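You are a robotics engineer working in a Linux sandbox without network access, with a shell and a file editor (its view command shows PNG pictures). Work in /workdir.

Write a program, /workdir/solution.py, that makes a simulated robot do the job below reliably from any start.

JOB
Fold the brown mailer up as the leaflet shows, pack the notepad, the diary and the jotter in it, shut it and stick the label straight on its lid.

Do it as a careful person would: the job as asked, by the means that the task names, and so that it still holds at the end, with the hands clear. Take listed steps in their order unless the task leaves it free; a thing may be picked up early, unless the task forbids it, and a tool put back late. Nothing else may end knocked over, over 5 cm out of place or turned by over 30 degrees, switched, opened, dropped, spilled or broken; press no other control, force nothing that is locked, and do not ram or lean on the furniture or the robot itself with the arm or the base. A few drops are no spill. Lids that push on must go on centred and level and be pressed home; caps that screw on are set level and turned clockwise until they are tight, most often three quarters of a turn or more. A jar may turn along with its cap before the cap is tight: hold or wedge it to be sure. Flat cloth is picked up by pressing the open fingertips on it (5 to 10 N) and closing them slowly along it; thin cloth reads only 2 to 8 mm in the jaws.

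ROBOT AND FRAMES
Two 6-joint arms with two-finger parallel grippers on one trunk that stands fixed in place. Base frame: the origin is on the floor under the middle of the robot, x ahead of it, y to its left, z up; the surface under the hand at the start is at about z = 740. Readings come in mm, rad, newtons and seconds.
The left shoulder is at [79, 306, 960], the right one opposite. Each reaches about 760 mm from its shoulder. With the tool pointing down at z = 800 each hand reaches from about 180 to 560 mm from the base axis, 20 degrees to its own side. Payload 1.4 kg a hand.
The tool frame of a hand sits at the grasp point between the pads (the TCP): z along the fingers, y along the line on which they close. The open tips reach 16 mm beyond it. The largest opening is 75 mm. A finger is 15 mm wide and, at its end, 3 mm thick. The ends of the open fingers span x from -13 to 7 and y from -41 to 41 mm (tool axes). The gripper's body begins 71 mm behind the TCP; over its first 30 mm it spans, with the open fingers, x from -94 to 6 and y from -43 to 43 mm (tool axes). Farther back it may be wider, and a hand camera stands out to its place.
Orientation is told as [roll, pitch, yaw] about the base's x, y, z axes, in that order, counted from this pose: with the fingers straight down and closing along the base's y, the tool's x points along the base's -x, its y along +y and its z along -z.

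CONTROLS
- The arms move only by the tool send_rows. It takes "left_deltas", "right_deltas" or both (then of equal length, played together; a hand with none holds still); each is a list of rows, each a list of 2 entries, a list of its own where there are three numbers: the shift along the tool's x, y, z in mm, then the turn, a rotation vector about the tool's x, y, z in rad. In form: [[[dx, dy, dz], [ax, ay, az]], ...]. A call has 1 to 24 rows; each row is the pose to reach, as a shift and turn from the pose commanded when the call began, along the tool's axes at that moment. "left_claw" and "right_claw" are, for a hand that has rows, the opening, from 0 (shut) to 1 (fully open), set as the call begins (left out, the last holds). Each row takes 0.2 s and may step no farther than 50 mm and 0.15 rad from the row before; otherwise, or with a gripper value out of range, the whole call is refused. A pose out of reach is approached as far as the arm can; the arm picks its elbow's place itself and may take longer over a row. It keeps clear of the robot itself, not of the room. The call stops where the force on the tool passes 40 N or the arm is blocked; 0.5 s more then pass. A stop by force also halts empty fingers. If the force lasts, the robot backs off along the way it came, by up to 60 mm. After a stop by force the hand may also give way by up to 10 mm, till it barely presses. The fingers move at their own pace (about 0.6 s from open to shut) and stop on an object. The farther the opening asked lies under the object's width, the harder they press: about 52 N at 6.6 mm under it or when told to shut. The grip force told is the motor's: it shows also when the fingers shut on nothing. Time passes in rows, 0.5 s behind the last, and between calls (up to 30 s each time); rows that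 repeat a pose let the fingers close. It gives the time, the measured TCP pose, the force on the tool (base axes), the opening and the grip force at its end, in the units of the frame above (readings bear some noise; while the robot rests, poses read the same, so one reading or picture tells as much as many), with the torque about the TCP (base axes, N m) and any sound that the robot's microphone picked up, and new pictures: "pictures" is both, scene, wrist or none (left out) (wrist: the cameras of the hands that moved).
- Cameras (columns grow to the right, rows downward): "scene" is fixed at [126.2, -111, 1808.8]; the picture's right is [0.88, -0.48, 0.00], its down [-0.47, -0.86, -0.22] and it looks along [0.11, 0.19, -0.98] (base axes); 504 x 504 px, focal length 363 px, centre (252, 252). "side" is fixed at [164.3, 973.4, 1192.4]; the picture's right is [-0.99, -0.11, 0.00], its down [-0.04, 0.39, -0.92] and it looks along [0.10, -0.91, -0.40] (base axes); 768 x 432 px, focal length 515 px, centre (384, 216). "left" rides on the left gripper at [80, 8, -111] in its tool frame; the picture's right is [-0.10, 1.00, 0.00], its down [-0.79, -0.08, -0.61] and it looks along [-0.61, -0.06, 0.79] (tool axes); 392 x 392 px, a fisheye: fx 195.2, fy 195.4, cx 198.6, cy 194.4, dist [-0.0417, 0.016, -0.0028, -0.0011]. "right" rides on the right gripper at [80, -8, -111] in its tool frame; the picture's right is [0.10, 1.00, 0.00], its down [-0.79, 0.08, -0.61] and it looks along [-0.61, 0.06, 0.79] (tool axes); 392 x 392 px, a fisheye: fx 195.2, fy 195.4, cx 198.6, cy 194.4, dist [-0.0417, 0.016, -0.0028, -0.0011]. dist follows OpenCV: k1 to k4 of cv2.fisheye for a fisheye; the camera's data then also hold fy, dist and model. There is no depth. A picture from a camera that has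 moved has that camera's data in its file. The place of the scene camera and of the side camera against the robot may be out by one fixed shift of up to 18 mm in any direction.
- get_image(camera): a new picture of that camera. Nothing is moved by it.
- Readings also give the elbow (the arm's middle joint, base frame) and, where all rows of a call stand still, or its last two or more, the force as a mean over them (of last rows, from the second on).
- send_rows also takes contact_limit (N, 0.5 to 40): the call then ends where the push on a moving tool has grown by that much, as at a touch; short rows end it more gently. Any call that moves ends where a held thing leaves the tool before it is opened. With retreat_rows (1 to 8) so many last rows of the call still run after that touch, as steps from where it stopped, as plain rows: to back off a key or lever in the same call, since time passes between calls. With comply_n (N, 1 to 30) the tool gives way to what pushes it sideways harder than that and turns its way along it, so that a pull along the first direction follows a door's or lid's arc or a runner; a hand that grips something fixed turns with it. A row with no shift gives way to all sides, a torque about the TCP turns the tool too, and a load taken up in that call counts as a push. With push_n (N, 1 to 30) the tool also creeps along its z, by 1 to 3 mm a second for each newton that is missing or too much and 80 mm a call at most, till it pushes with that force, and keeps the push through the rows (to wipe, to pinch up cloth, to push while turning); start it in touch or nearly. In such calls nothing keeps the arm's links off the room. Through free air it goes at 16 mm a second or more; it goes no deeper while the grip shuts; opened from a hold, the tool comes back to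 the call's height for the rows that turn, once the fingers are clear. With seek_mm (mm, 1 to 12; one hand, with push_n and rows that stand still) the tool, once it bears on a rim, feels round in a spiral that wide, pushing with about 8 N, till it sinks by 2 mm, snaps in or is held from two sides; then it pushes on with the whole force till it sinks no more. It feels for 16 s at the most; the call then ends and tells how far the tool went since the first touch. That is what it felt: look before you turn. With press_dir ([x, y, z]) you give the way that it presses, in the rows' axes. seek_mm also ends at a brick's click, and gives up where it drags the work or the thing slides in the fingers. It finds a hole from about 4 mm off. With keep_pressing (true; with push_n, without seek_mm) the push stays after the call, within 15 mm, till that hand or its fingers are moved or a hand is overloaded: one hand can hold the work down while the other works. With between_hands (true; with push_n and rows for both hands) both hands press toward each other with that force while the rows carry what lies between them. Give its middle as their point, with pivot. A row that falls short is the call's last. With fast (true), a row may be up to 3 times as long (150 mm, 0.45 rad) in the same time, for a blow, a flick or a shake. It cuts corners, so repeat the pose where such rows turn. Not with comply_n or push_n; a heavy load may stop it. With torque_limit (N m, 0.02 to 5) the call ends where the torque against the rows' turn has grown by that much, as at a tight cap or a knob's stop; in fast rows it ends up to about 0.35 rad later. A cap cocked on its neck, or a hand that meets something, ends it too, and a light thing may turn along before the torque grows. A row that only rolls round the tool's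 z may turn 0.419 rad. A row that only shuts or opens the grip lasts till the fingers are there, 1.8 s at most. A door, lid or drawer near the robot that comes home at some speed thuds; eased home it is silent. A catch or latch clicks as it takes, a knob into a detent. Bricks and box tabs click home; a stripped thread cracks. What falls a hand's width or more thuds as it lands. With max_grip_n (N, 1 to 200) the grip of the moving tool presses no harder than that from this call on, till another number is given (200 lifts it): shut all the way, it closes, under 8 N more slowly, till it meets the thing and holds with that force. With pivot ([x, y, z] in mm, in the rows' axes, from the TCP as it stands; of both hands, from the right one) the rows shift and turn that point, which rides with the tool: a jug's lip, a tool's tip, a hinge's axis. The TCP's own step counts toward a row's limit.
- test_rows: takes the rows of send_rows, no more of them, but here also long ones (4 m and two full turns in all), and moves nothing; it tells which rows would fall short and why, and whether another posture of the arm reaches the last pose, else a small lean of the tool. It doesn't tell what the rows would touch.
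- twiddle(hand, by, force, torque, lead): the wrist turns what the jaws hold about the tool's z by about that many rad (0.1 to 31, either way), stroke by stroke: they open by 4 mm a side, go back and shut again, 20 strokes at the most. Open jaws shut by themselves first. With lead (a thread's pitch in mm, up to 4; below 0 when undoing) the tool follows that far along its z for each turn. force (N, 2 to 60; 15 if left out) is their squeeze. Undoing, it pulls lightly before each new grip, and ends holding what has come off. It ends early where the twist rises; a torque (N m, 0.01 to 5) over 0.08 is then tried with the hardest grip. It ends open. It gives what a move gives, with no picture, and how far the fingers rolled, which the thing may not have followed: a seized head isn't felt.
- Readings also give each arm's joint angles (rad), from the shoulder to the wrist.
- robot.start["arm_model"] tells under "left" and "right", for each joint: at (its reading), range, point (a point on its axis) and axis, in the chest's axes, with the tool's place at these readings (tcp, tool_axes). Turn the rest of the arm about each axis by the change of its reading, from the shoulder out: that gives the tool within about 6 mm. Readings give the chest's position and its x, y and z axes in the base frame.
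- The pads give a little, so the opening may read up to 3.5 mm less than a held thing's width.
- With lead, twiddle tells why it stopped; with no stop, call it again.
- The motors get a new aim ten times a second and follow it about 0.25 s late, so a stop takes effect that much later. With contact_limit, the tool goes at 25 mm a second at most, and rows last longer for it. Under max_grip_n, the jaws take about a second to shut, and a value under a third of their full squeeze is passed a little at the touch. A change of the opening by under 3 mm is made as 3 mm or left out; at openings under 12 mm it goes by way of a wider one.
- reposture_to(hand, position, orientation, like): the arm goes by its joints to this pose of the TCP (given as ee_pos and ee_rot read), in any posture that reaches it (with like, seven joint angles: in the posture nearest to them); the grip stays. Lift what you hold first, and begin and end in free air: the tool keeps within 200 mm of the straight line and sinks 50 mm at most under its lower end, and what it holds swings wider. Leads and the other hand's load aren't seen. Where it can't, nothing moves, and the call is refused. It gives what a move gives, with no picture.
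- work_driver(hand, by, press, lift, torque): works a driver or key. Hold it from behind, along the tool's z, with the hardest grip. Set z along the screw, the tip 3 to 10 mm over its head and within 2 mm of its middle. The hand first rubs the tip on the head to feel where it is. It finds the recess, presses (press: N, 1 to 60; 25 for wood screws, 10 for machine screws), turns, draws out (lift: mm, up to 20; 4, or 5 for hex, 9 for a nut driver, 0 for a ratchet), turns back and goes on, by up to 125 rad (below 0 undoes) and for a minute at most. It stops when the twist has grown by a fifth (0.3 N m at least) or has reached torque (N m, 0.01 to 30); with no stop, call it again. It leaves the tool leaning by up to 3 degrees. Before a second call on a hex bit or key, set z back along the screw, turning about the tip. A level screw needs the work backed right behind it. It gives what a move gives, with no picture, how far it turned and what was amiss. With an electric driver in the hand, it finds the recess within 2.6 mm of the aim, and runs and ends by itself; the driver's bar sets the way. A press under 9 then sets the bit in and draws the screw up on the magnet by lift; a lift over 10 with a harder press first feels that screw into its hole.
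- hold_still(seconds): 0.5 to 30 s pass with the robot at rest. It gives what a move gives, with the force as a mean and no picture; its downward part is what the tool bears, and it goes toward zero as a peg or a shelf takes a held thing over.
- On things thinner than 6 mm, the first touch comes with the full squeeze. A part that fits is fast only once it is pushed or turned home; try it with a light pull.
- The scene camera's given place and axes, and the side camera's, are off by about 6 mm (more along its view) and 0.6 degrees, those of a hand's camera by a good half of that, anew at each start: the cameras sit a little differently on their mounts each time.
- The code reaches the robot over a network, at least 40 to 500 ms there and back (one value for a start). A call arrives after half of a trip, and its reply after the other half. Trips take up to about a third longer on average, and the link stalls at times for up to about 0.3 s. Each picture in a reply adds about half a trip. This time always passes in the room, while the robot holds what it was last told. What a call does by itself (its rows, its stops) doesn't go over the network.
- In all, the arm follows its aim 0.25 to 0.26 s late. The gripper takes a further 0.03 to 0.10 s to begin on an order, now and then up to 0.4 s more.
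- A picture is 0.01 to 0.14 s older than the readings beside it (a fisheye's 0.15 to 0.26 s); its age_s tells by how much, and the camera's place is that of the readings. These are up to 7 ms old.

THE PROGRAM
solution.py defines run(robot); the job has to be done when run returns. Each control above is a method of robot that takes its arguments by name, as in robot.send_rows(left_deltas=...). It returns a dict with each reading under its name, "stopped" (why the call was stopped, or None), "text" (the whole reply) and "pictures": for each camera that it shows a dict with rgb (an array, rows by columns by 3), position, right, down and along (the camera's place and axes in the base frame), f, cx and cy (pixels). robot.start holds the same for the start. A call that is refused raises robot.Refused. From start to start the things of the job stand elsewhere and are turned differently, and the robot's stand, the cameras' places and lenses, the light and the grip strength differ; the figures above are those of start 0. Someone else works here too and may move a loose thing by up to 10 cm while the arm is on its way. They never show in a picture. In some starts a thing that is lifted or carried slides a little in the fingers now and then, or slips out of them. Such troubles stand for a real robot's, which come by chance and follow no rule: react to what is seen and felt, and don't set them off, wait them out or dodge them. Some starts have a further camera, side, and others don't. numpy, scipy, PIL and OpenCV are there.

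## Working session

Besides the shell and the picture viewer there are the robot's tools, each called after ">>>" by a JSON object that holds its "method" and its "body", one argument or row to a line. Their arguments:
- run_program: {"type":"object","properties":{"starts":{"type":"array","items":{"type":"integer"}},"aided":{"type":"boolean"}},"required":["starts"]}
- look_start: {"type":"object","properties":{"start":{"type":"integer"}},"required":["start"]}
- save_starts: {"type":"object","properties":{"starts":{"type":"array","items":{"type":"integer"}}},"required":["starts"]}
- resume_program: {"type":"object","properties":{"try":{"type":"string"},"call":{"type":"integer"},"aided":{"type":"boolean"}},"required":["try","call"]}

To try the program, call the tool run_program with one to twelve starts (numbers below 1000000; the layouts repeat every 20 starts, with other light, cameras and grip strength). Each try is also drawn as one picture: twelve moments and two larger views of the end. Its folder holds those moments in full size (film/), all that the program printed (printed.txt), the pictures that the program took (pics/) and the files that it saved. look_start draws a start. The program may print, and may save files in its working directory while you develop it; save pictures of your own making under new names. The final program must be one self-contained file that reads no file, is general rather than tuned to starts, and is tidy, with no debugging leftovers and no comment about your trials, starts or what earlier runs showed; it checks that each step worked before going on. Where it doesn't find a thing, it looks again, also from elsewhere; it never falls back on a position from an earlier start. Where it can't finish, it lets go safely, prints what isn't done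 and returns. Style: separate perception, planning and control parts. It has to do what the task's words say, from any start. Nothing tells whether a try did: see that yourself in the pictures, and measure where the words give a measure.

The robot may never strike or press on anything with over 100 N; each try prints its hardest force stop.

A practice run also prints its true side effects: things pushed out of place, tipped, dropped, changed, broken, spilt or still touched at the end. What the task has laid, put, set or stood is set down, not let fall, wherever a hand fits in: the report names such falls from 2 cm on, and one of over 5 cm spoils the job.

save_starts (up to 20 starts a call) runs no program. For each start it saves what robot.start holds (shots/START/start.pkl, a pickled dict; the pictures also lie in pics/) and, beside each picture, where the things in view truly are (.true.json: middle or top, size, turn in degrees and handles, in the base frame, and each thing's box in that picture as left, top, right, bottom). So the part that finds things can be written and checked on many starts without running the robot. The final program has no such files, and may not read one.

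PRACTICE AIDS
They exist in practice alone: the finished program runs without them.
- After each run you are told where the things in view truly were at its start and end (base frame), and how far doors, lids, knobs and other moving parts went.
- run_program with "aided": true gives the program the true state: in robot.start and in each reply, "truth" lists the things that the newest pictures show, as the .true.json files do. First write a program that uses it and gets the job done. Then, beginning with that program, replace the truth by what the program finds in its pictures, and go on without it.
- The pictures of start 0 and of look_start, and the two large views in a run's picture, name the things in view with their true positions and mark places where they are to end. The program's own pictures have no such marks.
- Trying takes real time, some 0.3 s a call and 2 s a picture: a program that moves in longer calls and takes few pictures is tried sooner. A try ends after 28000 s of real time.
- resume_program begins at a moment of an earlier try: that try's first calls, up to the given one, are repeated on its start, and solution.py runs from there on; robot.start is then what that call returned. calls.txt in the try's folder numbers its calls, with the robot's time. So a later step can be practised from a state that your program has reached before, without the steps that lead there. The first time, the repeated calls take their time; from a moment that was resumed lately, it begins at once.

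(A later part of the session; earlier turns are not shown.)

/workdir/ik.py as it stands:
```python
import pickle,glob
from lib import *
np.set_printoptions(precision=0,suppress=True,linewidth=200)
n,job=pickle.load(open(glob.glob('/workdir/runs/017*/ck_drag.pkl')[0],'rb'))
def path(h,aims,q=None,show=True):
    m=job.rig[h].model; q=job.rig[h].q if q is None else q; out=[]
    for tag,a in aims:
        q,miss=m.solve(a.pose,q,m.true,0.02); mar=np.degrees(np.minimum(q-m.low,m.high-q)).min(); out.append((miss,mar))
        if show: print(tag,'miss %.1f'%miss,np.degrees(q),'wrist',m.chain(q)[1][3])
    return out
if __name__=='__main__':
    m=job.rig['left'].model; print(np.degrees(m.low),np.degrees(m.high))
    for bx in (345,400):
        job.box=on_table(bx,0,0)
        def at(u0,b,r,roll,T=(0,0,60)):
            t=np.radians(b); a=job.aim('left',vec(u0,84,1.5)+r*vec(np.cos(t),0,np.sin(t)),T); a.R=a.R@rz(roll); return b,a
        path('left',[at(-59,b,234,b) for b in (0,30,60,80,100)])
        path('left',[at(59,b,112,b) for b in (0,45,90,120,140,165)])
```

```bash
cd /workdir; cat src/a_geometry.py src/b_arm.py src/e_control.py
```

```text
"""Fold a roll-end mailer, pack three books into it, shut it and label it.

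Lengths are in mm and angles in degrees unless a name says otherwise.  The
mailer's frame has its origin under the middle of the floor panel, u toward
the lid, v to the left and z up.
"""
import re

import cv2
import numpy as np
from scipy import ndimage
from scipy.optimize import least_squares
from scipy.spatial.transform import Rotation

# =============================================================================
# Geometry
# =============================================================================

TABLE_Z = 740.0
HANDS = ("left", "right")
SIDE = {"left": 1, "right": -1}
OTHER = {"left": "right", "right": "left"}
TOOL_DOWN = np.diag([-1.0, 1.0, -1.0])


def vec(*a):
    return np.array(a, float)


def unit(v):
    return np.asarray(v, float) / np.linalg.norm(v)


def rot(w):
    """Rotation matrix of a rotation vector (rad)."""
    x, y, z = w
    angle = (x * x + y * y + z * z) ** 0.5
    if angle < 1e-12:
        return np.eye(3)
    k = np.array([[0, -z, y], [z, 0, -x], [-y, x, 0]]) / angle
    return np.eye(3) + np.sin(angle) * k + (1 - np.cos(angle)) * (k @ k)


def rotvec(matrix):
    return Rotation.from_matrix(matrix).as_rotvec()


def rx(deg):
    return rot((np.radians(deg), 0, 0))


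def ry(deg):
    return rot((0, np.radians(deg), 0))


def rz(deg):
    return rot((0, 0, np.radians(deg)))


def wrap(deg, period=360.0):
    return (deg + period / 2) % period - period / 2


class Pose:
    """A rigid motion: a rotation R, then a shift p."""

    def __init__(self, p=(0, 0, 0), R=None):
        self.p = np.array(p, float)
        self.R = np.eye(3) if R is None else R

    def __matmul__(self, other):
        return Pose(self.p + self.R @ other.p, self.R @ other.R)

    def __call__(self, points):
        return np.asarray(points, float) @ self.R.T + self.p

    def inv(self):
        return Pose(-self.R.T @ self.p, self.R.T)

    def shifted(self, d):
        return Pose(self.p + d, self.R)

    def toward(self, other, share):
        turn = rotvec(self.R.T @ other.R)
        return Pose(self.p + share * (other.p - self.p), self.R @ rot(share * turn))

    def gap(self, other):
        """Distance (mm) and angle (rad) to another pose."""
        return np.linalg.norm(other.p - self.p), np.linalg.norm(rotvec(self.R.T @ other.R))

    @property
    def yaw(self):
        return np.degrees(np.arctan2(self.R[1, 0], self.R[0, 0]))


def on_table(x, y, yaw):
    return Pose((x, y, TABLE_Z), rz(yaw))


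# ---- The die-cut blank ------------------------------------------------------

CARD = 3.0


def arc(u, v, radius, start, end, n=6):
    return [(u + radius * np.cos(a), v + radius * np.sin(a)) for a in np.radians(np.linspace(start, end, n))]


def both_sides(half):
    return half + [(u, -v) for u, v in reversed(half)]


def die_cut():
    """name -> (parent, a point of its crease, the crease's axis, outline), parents first."""
    panels = {
        "floor": (None, None, None, both_sides([(-59, 108.2), (59, 108.2)])),
        "front": ("floor", (-59, 0), (0, 1),
                  both_sides([(-106.5, 0.01), (-107.8, 5), (-111.5, 8.7), (-116.5, 10), (-116.5, 105), (-59, 105)])),
        "back": ("floor", (59, 0), (0, -1), both_sides([(59, 105), (117, 105)])),
        "lid": ("back", (117, 0), (0, -1), both_sides([(117, 97.5), (231, 97.5)])),
        "tuck": ("lid", (231, 0), (0, -1), both_sides([(231, 92.5)] + arc(263.5, 72.5, 20, 90, 0))),
    }
    ear = [(61.5, 105), (61.5, 155), (65, 159.5), (100, 159.5), (114, 135), (115, 105)]
    flaps = {
        "front ear": ("front", 105, [(-u, v) for u, v in ear]),
        "back ear": ("back", 105, ear),
        "outer": ("floor", 108.2, [(-59, 108.2), (-59, 166.3), (59, 166.3), (59, 108.2)]),
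        "top": ("outer", 166.3, [(-56, 166.3), (-56, 173.2), (56, 173.2), (56, 166.3)]),
        "inner": ("top", 173.2, [(-56, 173.2), (-53, 228.5), (53, 228.5), (56, 173.2)]),
        "wing": ("lid", 97.5, [(119.5, 97.5), (125, 113), (135, 126), (150, 137), (169, 146), (207.5, 146),
                               (225, 97.5)]),
    }
    for hand, s in SIDE.items():
        for name, (parent, v, outline) in flaps.items():
            parent = f"{hand} {parent}" if parent in flaps else parent
            panels[f"{hand} {name}"] = (parent, (0, s * v), (s, 0), [(a, s * b) for a, b in outline])
    return panels


PANELS = die_cut()
CREASES = [name for name in PANELS if name != "floor"]


def panel_poses(folds):
    """Where each panel's flat coordinates go, in the mailer's frame, at these crease angles."""
    poses = {}
    for name, (parent, point, axis, _) in PANELS.items():
        if parent is None:
            poses[name] = Pose()
            continue
        R = rot(np.radians(folds.get(name, 0.0)) * vec(*axis, 0))
        pivot = vec(*point, CARD / 2)
        poses[name] = poses[parent] @ Pose(pivot - R @ pivot, R)
    return poses


def outline_samples(outline, spacing):
    """Points along a polygon, with the outward normal at each."""
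    corners = np.array(outline, float)
    following = np.roll(corners, -1, 0)
    sense = np.sign(np.sum(corners[:, 0] * following[:, 1] - corners[:, 1] * following[:, 0]))
    points, normals = [], []
    for a, b in zip(corners, following):
        length = np.linalg.norm(b - a)
        count = int(round(length / spacing))
        for i in range(count):
            points.append(a + (b - a) * (i + 0.5) / count)
            normals.append(sense * vec(b[1] - a[1], a[0] - b[0]) / length)
    return np.array(points), np.array(normals)


# =============================================================================
# The arm's model
# =============================================================================

JOINTS = [0, 1, 3, 4, 5, 6]                                  # the third listed joint is a dummy
STIFFNESS = vec(80, 80, 80, 12, 12, 12)                      # N m / rad
FRICTION = np.radians([0.26, 0.75, 0.55, 0.42, 0.44, 0.40])  # how far a moving joint trails its aim
TIP = vec(2, 0, 16)                                          # the shut fingertips in the tool's frame
FULL_OPENING = 75.0


def camera_mount(hand):
    s = SIDE[hand]
    axes = np.column_stack([(-0.097 * s, 0.9953, 0), (-0.7875, -0.0767 * s, -0.6115), (-0.6086, -0.0595 * s, 0.7913)])
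    return Pose((80.3, 7.9 * s, -111.3), Rotation.from_matrix(axes).as_matrix())


def nudge(x):
    """A small rigid motion from three shifts and three turns."""
    return Pose(x[:3], rot(np.radians(x[3:6])))


class ArmModel:
    """Kinematics of one arm, as its motors tell it and, after calibration, as it truly is.

    errors: joint offsets (6), camera mount (6), arm base (6), sag under gravity (5).
    """

    ERROR_MEAN = np.r_[np.zeros(16), -0.8, 0, 0.05, 0.04, 0.25, 0.5, 0.4]
    ERROR_SIGMA = np.r_[[1.5] * 6, [3.0] * 3, [0.4] * 3, [4.0] * 3, 1.0, 1.5, 0.5, 0.03, 0.05, 0.15, 0.4, 0.3]

    def __init__(self, start, hand):
        model = start["arm_model"][hand]
        chest = Pose(start["chest position"], np.array(start["chest axes"], float).T)
        self.at = np.array(model["at"])[JOINTS]
        self.low, self.high = np.array(model["range"])[JOINTS].T
        self.points = chest(np.array(model["point"])[JOINTS])
        self.axes = np.array([unit(a) for a in np.array(model["axis"])[JOINTS]]) @ chest.R.T
        self.home = chest @ Pose(model["tcp"], Rotation.from_matrix(np.array(model["tool_axes"]).T).as_matrix())
        self.mount = camera_mount(hand)
        self.errors = self.ERROR_MEAN.copy()

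    def chain(self, q):
        """The tool's pose, and a point on and the direction of each joint's axis."""
        R, shift = np.eye(3), np.zeros(3)
        points, axes = np.empty((6, 3)), np.empty((6, 3))
        for i in range(6):
            points[i], axes[i] = R @ self.points[i] + shift, R @ self.axes[i]
            R = R @ rot(self.axes[i] * (q[i] - self.at[i]))
            shift = points[i] - R @ self.points[i]
        return Pose(shift, R) @ self.home, points, axes

    def told(self, q):
        return self.chain(q)[0]

    def gravity_torque(self, q):
        tool, points, axes = self.chain(q)
        centres = np.array([points[0], (points[1] + points[2]) / 2, (points[2] + points[3]) / 2,
                            points[4], points[5], tool((-40, 0, -85))])
        weights = np.triu(np.ones((6, 6))) * vec(0, 1.3, 1.0, 0.45, 0.4, 0.7) * 9.81e-3
        lever = weights @ centres - weights.sum(1)[:, None] * points
        return lever[:, 0] * axes[:, 1] - lever[:, 1] * axes[:, 0]

    def true(self, q, errors=None, torque=None):
        e = self.errors if errors is None else errors
        torque = self.gravity_torque(q) if torque is None else torque
        sag = np.r_[0, e[18:22] * torque[1:5], e[22] * np.tanh(torque[5] / 0.05)]
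        base = Pose(self.points[0]) @ nudge(e[12:18]) @ Pose(-self.points[0])
        return base @ self.told(q + np.radians(e[:6] + sag))

    def camera(self, q, errors=None, torque=None):
        e = self.errors if errors is None else errors
        return self.true(q, e, torque) @ self.mount @ nudge(e[6:12])

    def solve(self, target, seed, forward=None, margin=0.0):
        """Joint angles that bring the tool to a pose, and what is left over (mm)."""
        q = np.array(seed, float)
        for _ in range(40):
            tool, points, axes = self.chain(q)
            now = forward(q) if forward else tool
            miss = np.r_[target.p - now.p, 200 * rotvec(target.R @ now.R.T)]
            if np.linalg.norm(miss) < 0.05:
                break
            J = np.hstack([np.cross(axes, tool.p - points), 200 * axes]).T
            step = J.T @ np.linalg.solve(J @ J.T + 25 * np.eye(6), miss)
            q = np.clip(q + step * min(1.0, 0.4 / np.abs(step).max()), self.low + margin, self.high - margin)
        return q, np.linalg.norm(miss)

    def give(self, q, aim):
        """How far the soft joints must be aimed beyond q to exert the aim's force and torque."""
        tool, points, axes = self.chain(q)
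        return (np.cross(axes, tool(aim.point) - points) @ aim.force + axes @ aim.torque) * 1e-3 / STIFFNESS


def hand_axes(yaw=0.0, forward=0.0, left=0.0):
    """The tool turned by yaw about the vertical, its fingers then swung forward and to the left."""
    swing = np.radians(vec(left, -forward, 0))
    return rot(swing) @ rz(yaw) @ TOOL_DOWN


class Aim:
    """Where a point of the tool shall be, how the tool is turned, and what force it shall exert there."""

    torque = np.zeros(3)

    def __init__(self, place, R, force=(0, 0, 0), point=TIP, torque=(0, 0, 0)):
        self.place, self.R = np.array(place, float), R
        self.force, self.point, self.torque = (np.array(a, float) for a in (force, point, torque))

    @property
    def pose(self):
        return Pose(self.place - self.R @ self.point, self.R)

    def toward(self, other, share):
        here = Pose(self.pose(other.point), self.R).toward(Pose(other.place, other.R), share)
        return Aim(here.p, here.R, self.force + share * (other.force - self.force), other.point,
                   self.torque + share * (other.torque - self.torque))

    def shifted(self, d, force=None):
        return Aim(self.place + d, self.R, self.force if force is None else force, self.point)


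# =============================================================================
# Control
# =============================================================================

class Failed(Exception):
    """A step did not work."""


class Blocked(Failed):
    """A move was stopped or fell short."""


class Arm:
    """One arm's state: what was read last, what is aimed at and what was commanded for it."""

    def __init__(self, start, hand):
        self.hand = hand
        self.model = ArmModel(start, hand)
        self.q = self.model.at.copy()
        self.read(start)
        self.restart()

    def read(self, reply):
        h = self.hand
        R = Rotation.from_euler("xyz", reply[f"{h}_ee_rot"]).as_matrix() @ TOOL_DOWN
        self.reading = Pose(reply[f"{h}_ee_pos"], R)
        self.q = self.model.solve(self.reading, np.array(reply[f"{h}_joint angles"])[JOINTS])[0]
        self.width = reply[f"{h}_width"]
        self.force = np.array(reply[f"{h}_ft_force"], float)

    def restart(self):
        """Take the arm's present place as its aim and its command."""
        self.command = self.reading
        self.aim_q, self.slack = self.q.copy(), np.zeros(6)
        self.aim = Aim(self.tip(), self.pose.R)

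    @property
    def pose(self):
        return self.model.true(self.q)

    def tip(self, point=TIP):
        return self.pose(point)

    def commands(self, aims):
        """For each aim: the joints it needs, the lead against their friction, and the pose to command."""
        q, slack, out = self.aim_q, self.slack, []
        for aim in aims:
            new, miss = self.model.solve(aim.pose, q, self.model.true, margin=0.02)
            if miss > 3:
                raise Blocked(f"the {self.hand} hand cannot reach {aim.place.round()}")
            slack = np.clip(slack + (new - q) / np.radians(0.2), -1, 1)
            q = new
            joints = q + FRICTION * slack + self.model.give(q, aim)
            out.append((aim, q, slack, self.model.told(np.clip(joints, self.model.low, self.model.high))))
        return out


class Rig:
    """Both arms, moved by true poses and forces."""

    ROW_TIME, ROW_SHIFT, ROW_TURN, ROWS = 0.2, 48.0, 0.145, 24

    def __init__(self, robot):
        self.robot = robot
        self.arms = {hand: Arm(robot.start, hand) for hand in HANDS}
        self.cameras = set(robot.start["pictures"])
        self.heard = ""

    def __getitem__(self, hand):
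        return self.arms[hand]

    def picture(self, camera):
        return Picture(camera, self.robot.get_image(camera=camera)["pictures"][camera])

    def move(self, paths, speed=200.0, claws=None, rest=0, **options):
        """Run the hands together through their lists of aims; claws are openings in mm."""
        paths = {h: p if isinstance(p, list) else [p] for h, p in paths.items()}
        rows = self._rows(paths, speed)
        plan = {h: self[h].commands(aims + aims[-1:] * rest) for h, aims in rows.items()}
        self._send(plan, claws or {}, options)

    def grip(self, hand, opening, rows=3, **options):
        arm = self[hand]
        self._send({hand: [(arm.aim, arm.aim_q, arm.slack, arm.command)] * rows}, {hand: opening}, options)

    def settle(self, hands, tolerance=1.0, tries=3):
        """Work off what friction has left between hands in free air and their aims."""
        for attempt in range(tries):
            plan = {}
            for arm in (self[h] for h in hands):
                if np.linalg.norm(arm.tip(arm.aim.point) - arm.aim.place) < tolerance:
                    continue
                left = arm.aim_q - arm.q
                ahead = arm.model.solve(arm.command, arm.q)[0] - arm.q
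                lead = np.where(np.sign(ahead) == np.sign(left), np.abs(ahead), 0.9 * FRICTION)
                lead = np.clip(lead, 0.7 * FRICTION, 2.0 * FRICTION) * np.sign(left)
                lead = np.where(np.abs(left) > np.radians(0.07), lead, 0.0)
                plan[arm.hand] = [(arm.aim, arm.aim_q, np.clip(lead / FRICTION, -1, 1),
                                   arm.model.told(arm.aim_q + lead))] * 2
            if not plan:
                return
            self._send(plan, {}, {})

    def _rows(self, paths, speed):
        rows = {h: [] for h in paths}
        now = {h: self[h].aim for h in paths}
        for leg in range(max(map(len, paths.values()))):
            goals = {h: path[min(leg, len(path) - 1)] for h, path in paths.items()}
            count = 1
            for h, goal in goals.items():
                shift, turn = Pose(now[h].pose(goal.point), now[h].R).gap(Pose(goal.place, goal.R))
                count = max(count, shift / min(speed * self.ROW_TIME, 40.0), turn / 0.12,
                            np.linalg.norm(goal.force - now[h].force) / 3.0)
            count = int(np.ceil(count))
            for h, goal in goals.items():
                rows[h] += [now[h].toward(goal, (i + 1) / count) for i in range(count)]
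            now = goals
        return rows

    def _split_long_rows(self, plan):
        last = {h: self[h].command for h in plan}
        out = {h: [] for h in plan}
        for row in zip(*plan.values()):
            row = dict(zip(plan, row))
            gaps = np.array([last[h].gap(row[h][3]) for h in plan])
            count = max(1, int(np.ceil((gaps / (self.ROW_SHIFT, self.ROW_TURN)).max())))
            for h in plan:
                out[h] += [row[h][:3] + (last[h].toward(row[h][3], (i + 1) / count),) for i in range(count)]
                last[h] = row[h][3]
        return out

    def _send(self, plan, claws, options):
        plan = self._split_long_rows(plan)
        self.heard = ""
        for first in range(0, len(next(iter(plan.values()))), self.ROWS):
            call = dict(options)
            for h, rows in plan.items():
                steps = [self[h].command.inv() @ row[3] for row in rows[first:first + self.ROWS]]
                call[f"{h}_deltas"] = [[s.p.tolist(), rotvec(s.R).tolist()] for s in steps]
                if h in claws:
                    call[f"{h}_claw"] = float(np.clip(claws[h] / FULL_OPENING, 0, 1))
            reply = self.robot.send_rows(**call)
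            self.heard += reply["text"]
            for arm in self.arms.values():
                arm.read(reply)
            if reply["stopped"] or "out of reach" in reply["text"]:
                for h in plan:
                    self[h].restart()
                raise Blocked(reply["stopped"] or re.search(r".*out of reach.*", reply["text"]).group())
            for h, rows in plan.items():
                arm = self[h]
                arm.aim, arm.aim_q, arm.slack, arm.command = rows[first:first + self.ROWS][-1]
```

```bash
cd /workdir; cat harness.py clr.py; cat mont.py; cat t26.py
```

```text
import sys,pickle,glob,cv2,os,time,numpy as np
import lib
from lib import *
class Rec:
    """dev wrapper: counts calls, logs, keeps pictures with truth"""
    def __init__(s,robot,n=0,verbose=True):
        s.rb=robot; s.start=robot.start; s.Refused=robot.Refused; s.n=n; s.T={}; s.job=None; s.verbose=verbose; s.tag=''
    def _do(s,name,kw):
        if s.job is not None and name!='get_image':
            os.makedirs('ck',exist_ok=True); s.job.rig.robot=None; pickle.dump((s.n,s.job),open(f'ck/{s.n}.pkl','wb')); s.job.rig.robot=s
        r=getattr(s.rb,name)(**kw); s.n+=1; s.last=r
        for c,p in (r.get('pictures') or {}).items():
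            cv2.imwrite(f'pics/p{s.n:03d}{s.tag}_{c}.png',p['rgb'][...,::-1])
            pickle.dump(dict(pic=p,truth=r.get('truth'),box=getattr(s.job,'box',None),folds=dict(getattr(s.job,'folds',{}))),open(f'pics/p{s.n:03d}_{c}.pkl','wb'))
        if r.get('pictures'):
            for t in r.get('truth') or []: s.T[t['name']]=dict(t,n=s.n)
        if name=='send_rows':
            ex=[l for l in r['text'].split('\n') if l and not l.startswith(('time_s','left_','right_','chest','stops so far')) and 'allow a turn' not in l]
            if ex: print(f'   [{s.n}]',' | '.join(ex)[:260])
        return r
    def __getattr__(s,name): return lambda **kw:s._do(name,kw)
def setup(robot,resume=None,at=None,fresh=()):
    sys.stdout=open('log.txt','w',buffering=1); np.set_printoptions(precision=1,suppress=True,linewidth=200)
    if resume:
        f=f'ck/{resume[1]}' if isinstance(resume[1],int) else f'ck_{resume[1]}'
        n,job=pickle.load(open(glob.glob(f'/workdir/runs/{resume[0]}*/{f}.pkl')[0],'rb')); rec=Rec(robot,at or n); job.rig.robot=rec
        for h in fresh: job.rig[h].read(robot.start); job.rig[h].restart()
        off=np.linalg.norm(np.array(robot.start['left_ee_pos'])-job.rig['left'].reading.p) if 'left_ee_pos' in robot.start else -1
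        print('resumed at',n,'off',round(off,1))
    else:
        rec=Rec(robot); job=Job(rec)
    rec.job=job; LAST.append(job)
    return job,rec
def guard(f):
    import traceback
    def run(robot):
        try: f(robot)
        except Exception as e:
            tb=traceback.extract_tb(e.__traceback__); print('EXC',type(e).__name__,str(e)[:200],[(t.name,t.lineno) for t in tb][1:])
            if LAST:
                try: show(LAST[0],'at exc'); snap(LAST[0],'exc',('side','left','right'))
                except Exception as e2: print(e2)
    return run
LAST=[]
def ck(job,name):
    rec=job.rig.robot; job.rig.robot=None; pickle.dump((rec.n,job),open(f'ck_{name}.pkl','wb')); job.rig.robot=rec; print('CK',name,rec.n)
def show(job,tag='',hands=HANDS):
    o=[]
    for h in hands:
        a=job.rig[h]; B=job.box.inv(); t=B(a.tip(a.aim.point))
        o.append(f"{h[0]} {t} e{t-B(a.aim.place)} r{np.degrees(a.pose.gap(a.aim.pose)[1]):.0f} F{job.box.R.T@a.force} w{a.width:.0f}")
    print(f' [{job.rig.robot.n}] {tag}',' | '.join(o))
SH={'front wall':'front','back wall':'back','lid':'lid'}
for h in HANDS:
    for a,b in (('front ear','front ear'),('back ear','back ear'),('outer wall','outer'),('wall top','top'),('inner wall','inner'),('lid wing','wing')): SH[f'{h} {a}']=f'{h} {b}'
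def tfolds(truth): return {SH.get(t['name'][13:],'tuck' if 'now' in t else None):t['now'] for t in truth or [] if 'now' in t}
def brief(f): return ' '.join(f"{n if ' ' not in n else n[0].upper()+''.join(w[0] for w in n.split()[1:])}={a:.0f}" for n,a in sorted(f.items()) if abs(a)>.6)
def snap(job,tag,cams=('side',)):
    rec=job.rig.robot; rec.tag='_'+tag; T=[]
    for c in cams: T+=rec.get_image(camera=c).get('truth') or []
    rec.tag=''; m=[t for t in T if t['name']=='brown mailer']
    print(f'  TRUE[{rec.n}] {tag}',(m[-1]['centre'],m[-1]['yaw']+90,m[-1]['tilt']) if m else '',brief(tfolds(T)))
    if m: rec.box=on_table(*m[-1]['centre'][:2],m[-1]['yaw']+90)
    return tfolds(T)
CEN={'back':(88,0),'front':(-87.7,0),'lid':(174.2,0),'tuck':(257,0),'floor':(0,0)}
for h,s in SIDE.items():
    for n,c in (('back ear',(86.7,131)),('front ear',(-86.7,131)),('inner',(0,201.5)),('wing',(175.6,118.5)),('outer',(0,137.4)),('top',(0,169.8))): CEN[f'{h} {n}']=(c[0],s*c[1])
def tstate(T,box,folds):
    """true pose and folds from a truth list; unseen folds are fitted, starting from the given ones"""
    seen=tfolds(T); miss=[n for n in CREASES if n not in seen]; obs={}
    for t in T:
        if 'now' in t: obs[SH.get(t['name'][13:],'tuck')]=t
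        if t['name']=='brown mailer': obs['floor']=t
    def st(x): return Pose(box.p+x[:3],rot(x[3:6]*.01)@box.R),dict(seen,**{n:folds.get(n,0)+a for n,a in zip(miss,x[6:])})
    def res(x):
        B,f=st(x); P=panel_poses(f); r=[x[6:]*.01]
        for n,t in obs.items():
            r.append((B@P[n])((*CEN[n],1.5))-t['centre']-vec(0,0,.5))
            if n!='floor': r.append(50*((B@P[n]).R@vec(*PANELS[n][2],0)-t['axis']))
        return np.concatenate(r)
    return st(least_squares(res,np.zeros(6+len(miss))).x)
def see(job,tag,cams=('side','scene'),use=True):
    rec=job.rig.robot; rec.tag='_'+tag; T=[]
    for c in cams: T+=rec.get_image(camera=c).get('truth') or []
    rec.tag=''; B,f=tstate(T,job.box,job.folds); seen=tfolds(T)
    e=Rotation.from_matrix(B.R).as_euler('ZXY',degrees=True)[[0,2,1]]
    print(f'  TRUE[{rec.n}] {tag}',B.p-(0,0,740),'ypr',e,brief(seen),('| ~'+brief({n:a for n,a in f.items() if n not in seen})) if len(seen)<16 else '')
    job.folds=f; rec.B=B
    if use: job.box=on_table(*B.p[:2],B.yaw) if np.abs(e[1:]).max()<4 else job.box
    return B,f
NOTE=dict(cams=('side',),on=True)
def _note(job,tag):
    if NOTE['on']: show(job,tag); keep=dict(job.folds); job.folds=getattr(job,'tf',keep); job.tf=see(job,tag,NOTE['cams'],False)[1]; job.folds=keep
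Job.note=_note
def _locate(job,*a,**k):
    job.folds=getattr(job,'tf',job.folds); B,f=see(job,'loc',('side','scene'),False); job.tf=dict(f); v=B.R[:,1]; yaw=np.degrees(np.arctan2(-v[0],v[1]))
    u=rz(-yaw)@B.R[:,0]; job.tilt=np.degrees(np.arctan2(-u[2],u[0]))
    job.box=on_table(*(B((59,0,1.5))[:2]-rz(yaw)[:2,0]*(59+1.5*np.sin(np.radians(job.tilt)))),yaw)
    if abs(job.tilt)>4: print('     box',job.box.p[:2],round(yaw,1),'tilt',round(job.tilt,1))
Job.locate=_locate
def tab(f,h):
    a=np.radians(np.cumsum([f.get(f'{h} {n}',0) for n in ('outer','top','inner')])); l=vec(58.1,6.9,59.0)
    return f"{h[0]}tab v{108.2+l@np.cos(a):.1f} z{1.5+l@np.sin(a):.1f} "+str([round(f.get(f'{h} {n}',0),1) for n in ('outer','top','inner')])
"""offline clearance + reach check"""
from ik import job
from lib import *
np.set_printoptions(precision=0,suppress=True,linewidth=200)
OUT=[(5,16),(-9,16),(-20,0),(-40,-20),(-65,-40),(-94,-55),(-94,-71),(5,-71)]
def grid(poly,step):
    p=np.array(poly,np.float32); e=outline_samples(poly,step)[0]
    g=[(a,b) for a in np.arange(p[:,0].min(),p[:,0].max(),step*2) for b in np.arange(p[:,1].min(),p[:,1].max(),step*2) if cv2.pointPolygonTest(p,(float(a),float(b)),False)>0]
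    return np.vstack([e,p]+([g] if g else []))
FG=grid(OUT,3)
def cyl(a,b,r):
    a,b=np.array(a,float),np.array(b,float); d=unit(b-a); e=unit(np.cross(d,(.3,.5,.81))); f=np.cross(d,e)
    return np.array([a+(b-a)*s+r*(np.cos(t)*e+np.sin(t)*f) for s in np.linspace(0,1,max(2,int(np.linalg.norm(b-a)/8))) for t in np.linspace(0,6.28,20)])
def boxp(x,y,z): return np.array([(a,b,c) for a in np.linspace(*x,12) for b in np.linspace(*y,10) for c in np.linspace(*z,3)])
def parts(h,q,w):
    m=job.rig[h].model; T=m.true(q); t0,pts,ax=m.chain(q); C=T@t0.inv(); o={}
    th=np.interp(FG[:,1],(-71,-62,16),(6,25,3))
    for n,s in (('f+',1),('f-',-1)):
        P=np.vstack([np.c_[FG[:,0],s*(w/2+k*th),FG[:,1]] for k in (0,.5,1)]); o[n]=T(P[P[:,2]<4]); o['tip'+n[1]]=T(P[P[:,2]>=4])
    o['plate']=T(boxp((-94,6),(-43,43),(-88,-71))); o['motor']=T(cyl((-46,0,-88),(-46,0,-190),29))
    o['cam']=T(np.vstack([boxp((68,103),(-18+8*SIDE[h],18+8*SIDE[h]),(-136,-100)),cyl((0,0,-105),(80,0,-120),10)]))
    c=T((-46,0,-164)); a=C.R@ax[4]*SIDE[h]
    o['j5']=cyl(c,c+100*a,28); o['fore']=cyl(C(pts[3]),C(pts[2]),32)
    return o
PG={n:grid(p[3],2.5) for n,p in PANELS.items()}
from scipy.spatial import cKDTree
def world(box,folds):
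    P=panel_poses(folds); return {n:cKDTree((box@P[n])(np.c_[g,np.full(len(g),1.5)])) for n,g in PG.items()}
def ab(n): return n if ' ' not in n else n[0].upper()+''.join(w[0] for w in n.split()[1:])
Q={}
def check(tag,h,aim,w=0,folds={},lim=10,other=None,box=None):
    m=job.rig[h].model; q,miss=m.solve(aim.pose,Q.get(h,job.rig[h].q),m.true,.02)
    if miss>3:
        q2,m2=m.solve(aim.pose,job.rig[h].q,m.true,.02)
        if m2<miss: q,miss=q2,m2
    Q[h]=q; mar=np.degrees(np.minimum(q-m.low,m.high-q)); o=parts(h,q,w); W=world(box or job.box,folds); out=[]
    for n,P in o.items():
        if not n.startswith('tip'):
            d={k:t.query(P,distance_upper_bound=40)[0].min()-1.5 for k,t in W.items()}
            out+=[f'{n}/{ab(k)}:{v:.0f}' for k,v in d.items() if v<lim]
            if P[:,2].min()-740<lim-4: out.append(f'{n}/table:{P[:,2].min()-740:.0f}')
        e=np.linalg.norm(np.maximum(np.c_[P[:,0]-165,P[:,2]-860,800-P[:,2]],0),axis=1).min()
        if e<25: out.append(f'{n}/PLATE:{e:.0f}')
    if other is not None:
        d=cKDTree(np.vstack(list(other.values()))).query(np.vstack(list(o.values())))[0].min()
        if d<60: out.append(f'OTHER:{d:.0f}')
    print(tag,h[0],'MISS %.0f'%miss if miss>1 else '',f'J{mar.argmin()+1}:{mar.min():.0f}',' '.join(out))
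    return o
def cmd(h,aim):
    m=job.rig[h].model; q=m.solve(aim.pose,Q.get(h,job.rig[h].q),m.true,.02)[0]; j=q+m.give(q,aim); P=m.told(j)
    return f'      cmd cam {P((85,8*SIDE[h],-118))-(0,0,740)} tip {P(TIP)-aim.place} margin {np.degrees(np.minimum(j-m.low,m.high-j)).min():.0f}'
def env(o,h):
    P=job.box.inv()(np.vstack(list(o.values())))*(1,SIDE[h],1); P=P[P[:,2]<82]
    return f'      env v<{P[:,1].max():.0f} u {P[:,0].min():.0f}..{P[:,0].max():.0f}' if len(P) else ''
import sys,cv2,glob,os,numpy as np
# mont.py run cols height item[:x0,y0,x1,y1] ...   item = glob in runs/<run>*/pics (or a path); writes v/a.png
run,cols,H=sys.argv[1],int(sys.argv[2]),int(sys.argv[3]); ims=[]
if os.path.exists('/workdir/v/a.png'): os.remove('/workdir/v/a.png')
for a in sys.argv[4:]:
    f,*c=a.split(':')
    for f in sorted(glob.glob(f) if '/' in f else glob.glob(f'/workdir/runs/{run}*/pics/{f}.png')):
        im=cv2.imread(f)
        if c: x0,y0,x1,y1=map(int,c[0].split(',')); im=im[y0:y1,x0:x1]
        im=(255*(im/255.)**.8).astype(np.uint8)
        im=cv2.resize(im,(int(im.shape[1]*H/im.shape[0]),H),interpolation=cv2.INTER_CUBIC if H>im.shape[0] else cv2.INTER_AREA)
        cv2.putText(im,f.split('/')[-1][:-4],(3,14),0,.5,(0,255,255),1); ims.append(im)
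rows=[np.hstack(ims[i:i+cols]) for i in range(0,len(ims),cols)]; W=max(r.shape[1] for r in rows)
cv2.imwrite('/workdir/v/a.png',np.vstack([np.pad(r,((0,0),(0,W-r.shape[1]),(0,0))) for r in rows]))
from clr import *
L,R='left','right'
job.box=on_table(385,72,7)
F={'front':89,'back':92,'left wing':3,'left front ear':89,'right front ear':89,'left back ear':89,'right back ear':89}
hold=job.astride_lid(L,90,108,80,3)
o=check('L',L,hold,3,F,lim=0)
for v,z in ((248,60),(248,10),(215,10)):
    a=job.aim(R,(25,v,z),(0,8,45)); p=check(f'under {v}',R,a,0,F,other=o); print(env(p,R))
for ang,u,turn in (((20,0,0),15,(0,8,45)),((45,0,0),5,(0,12,45)),((65,0,0),-5,(0,20,42)),((88,0,0),-15,(0,28,35)),((90,25,12),-15,(0,30,25)),((90,50,14),-15,(0,30,15)),((90,75,16),-15,(0,30,5)),((90,90,25),-15,(0,30,0)),((90,90,50),-15,(0,30,-10)),((90,90,80),-15,(0,30,-20))):
    f=dict(F); f.update({'right outer':ang[0],'right top':ang[1],'right inner':ang[2]})
    a=job.on_side(R,ang,24,u,turn); check(f'{ang} {job.box.inv()(a.place)}',R,a,0,f,other=o)
```

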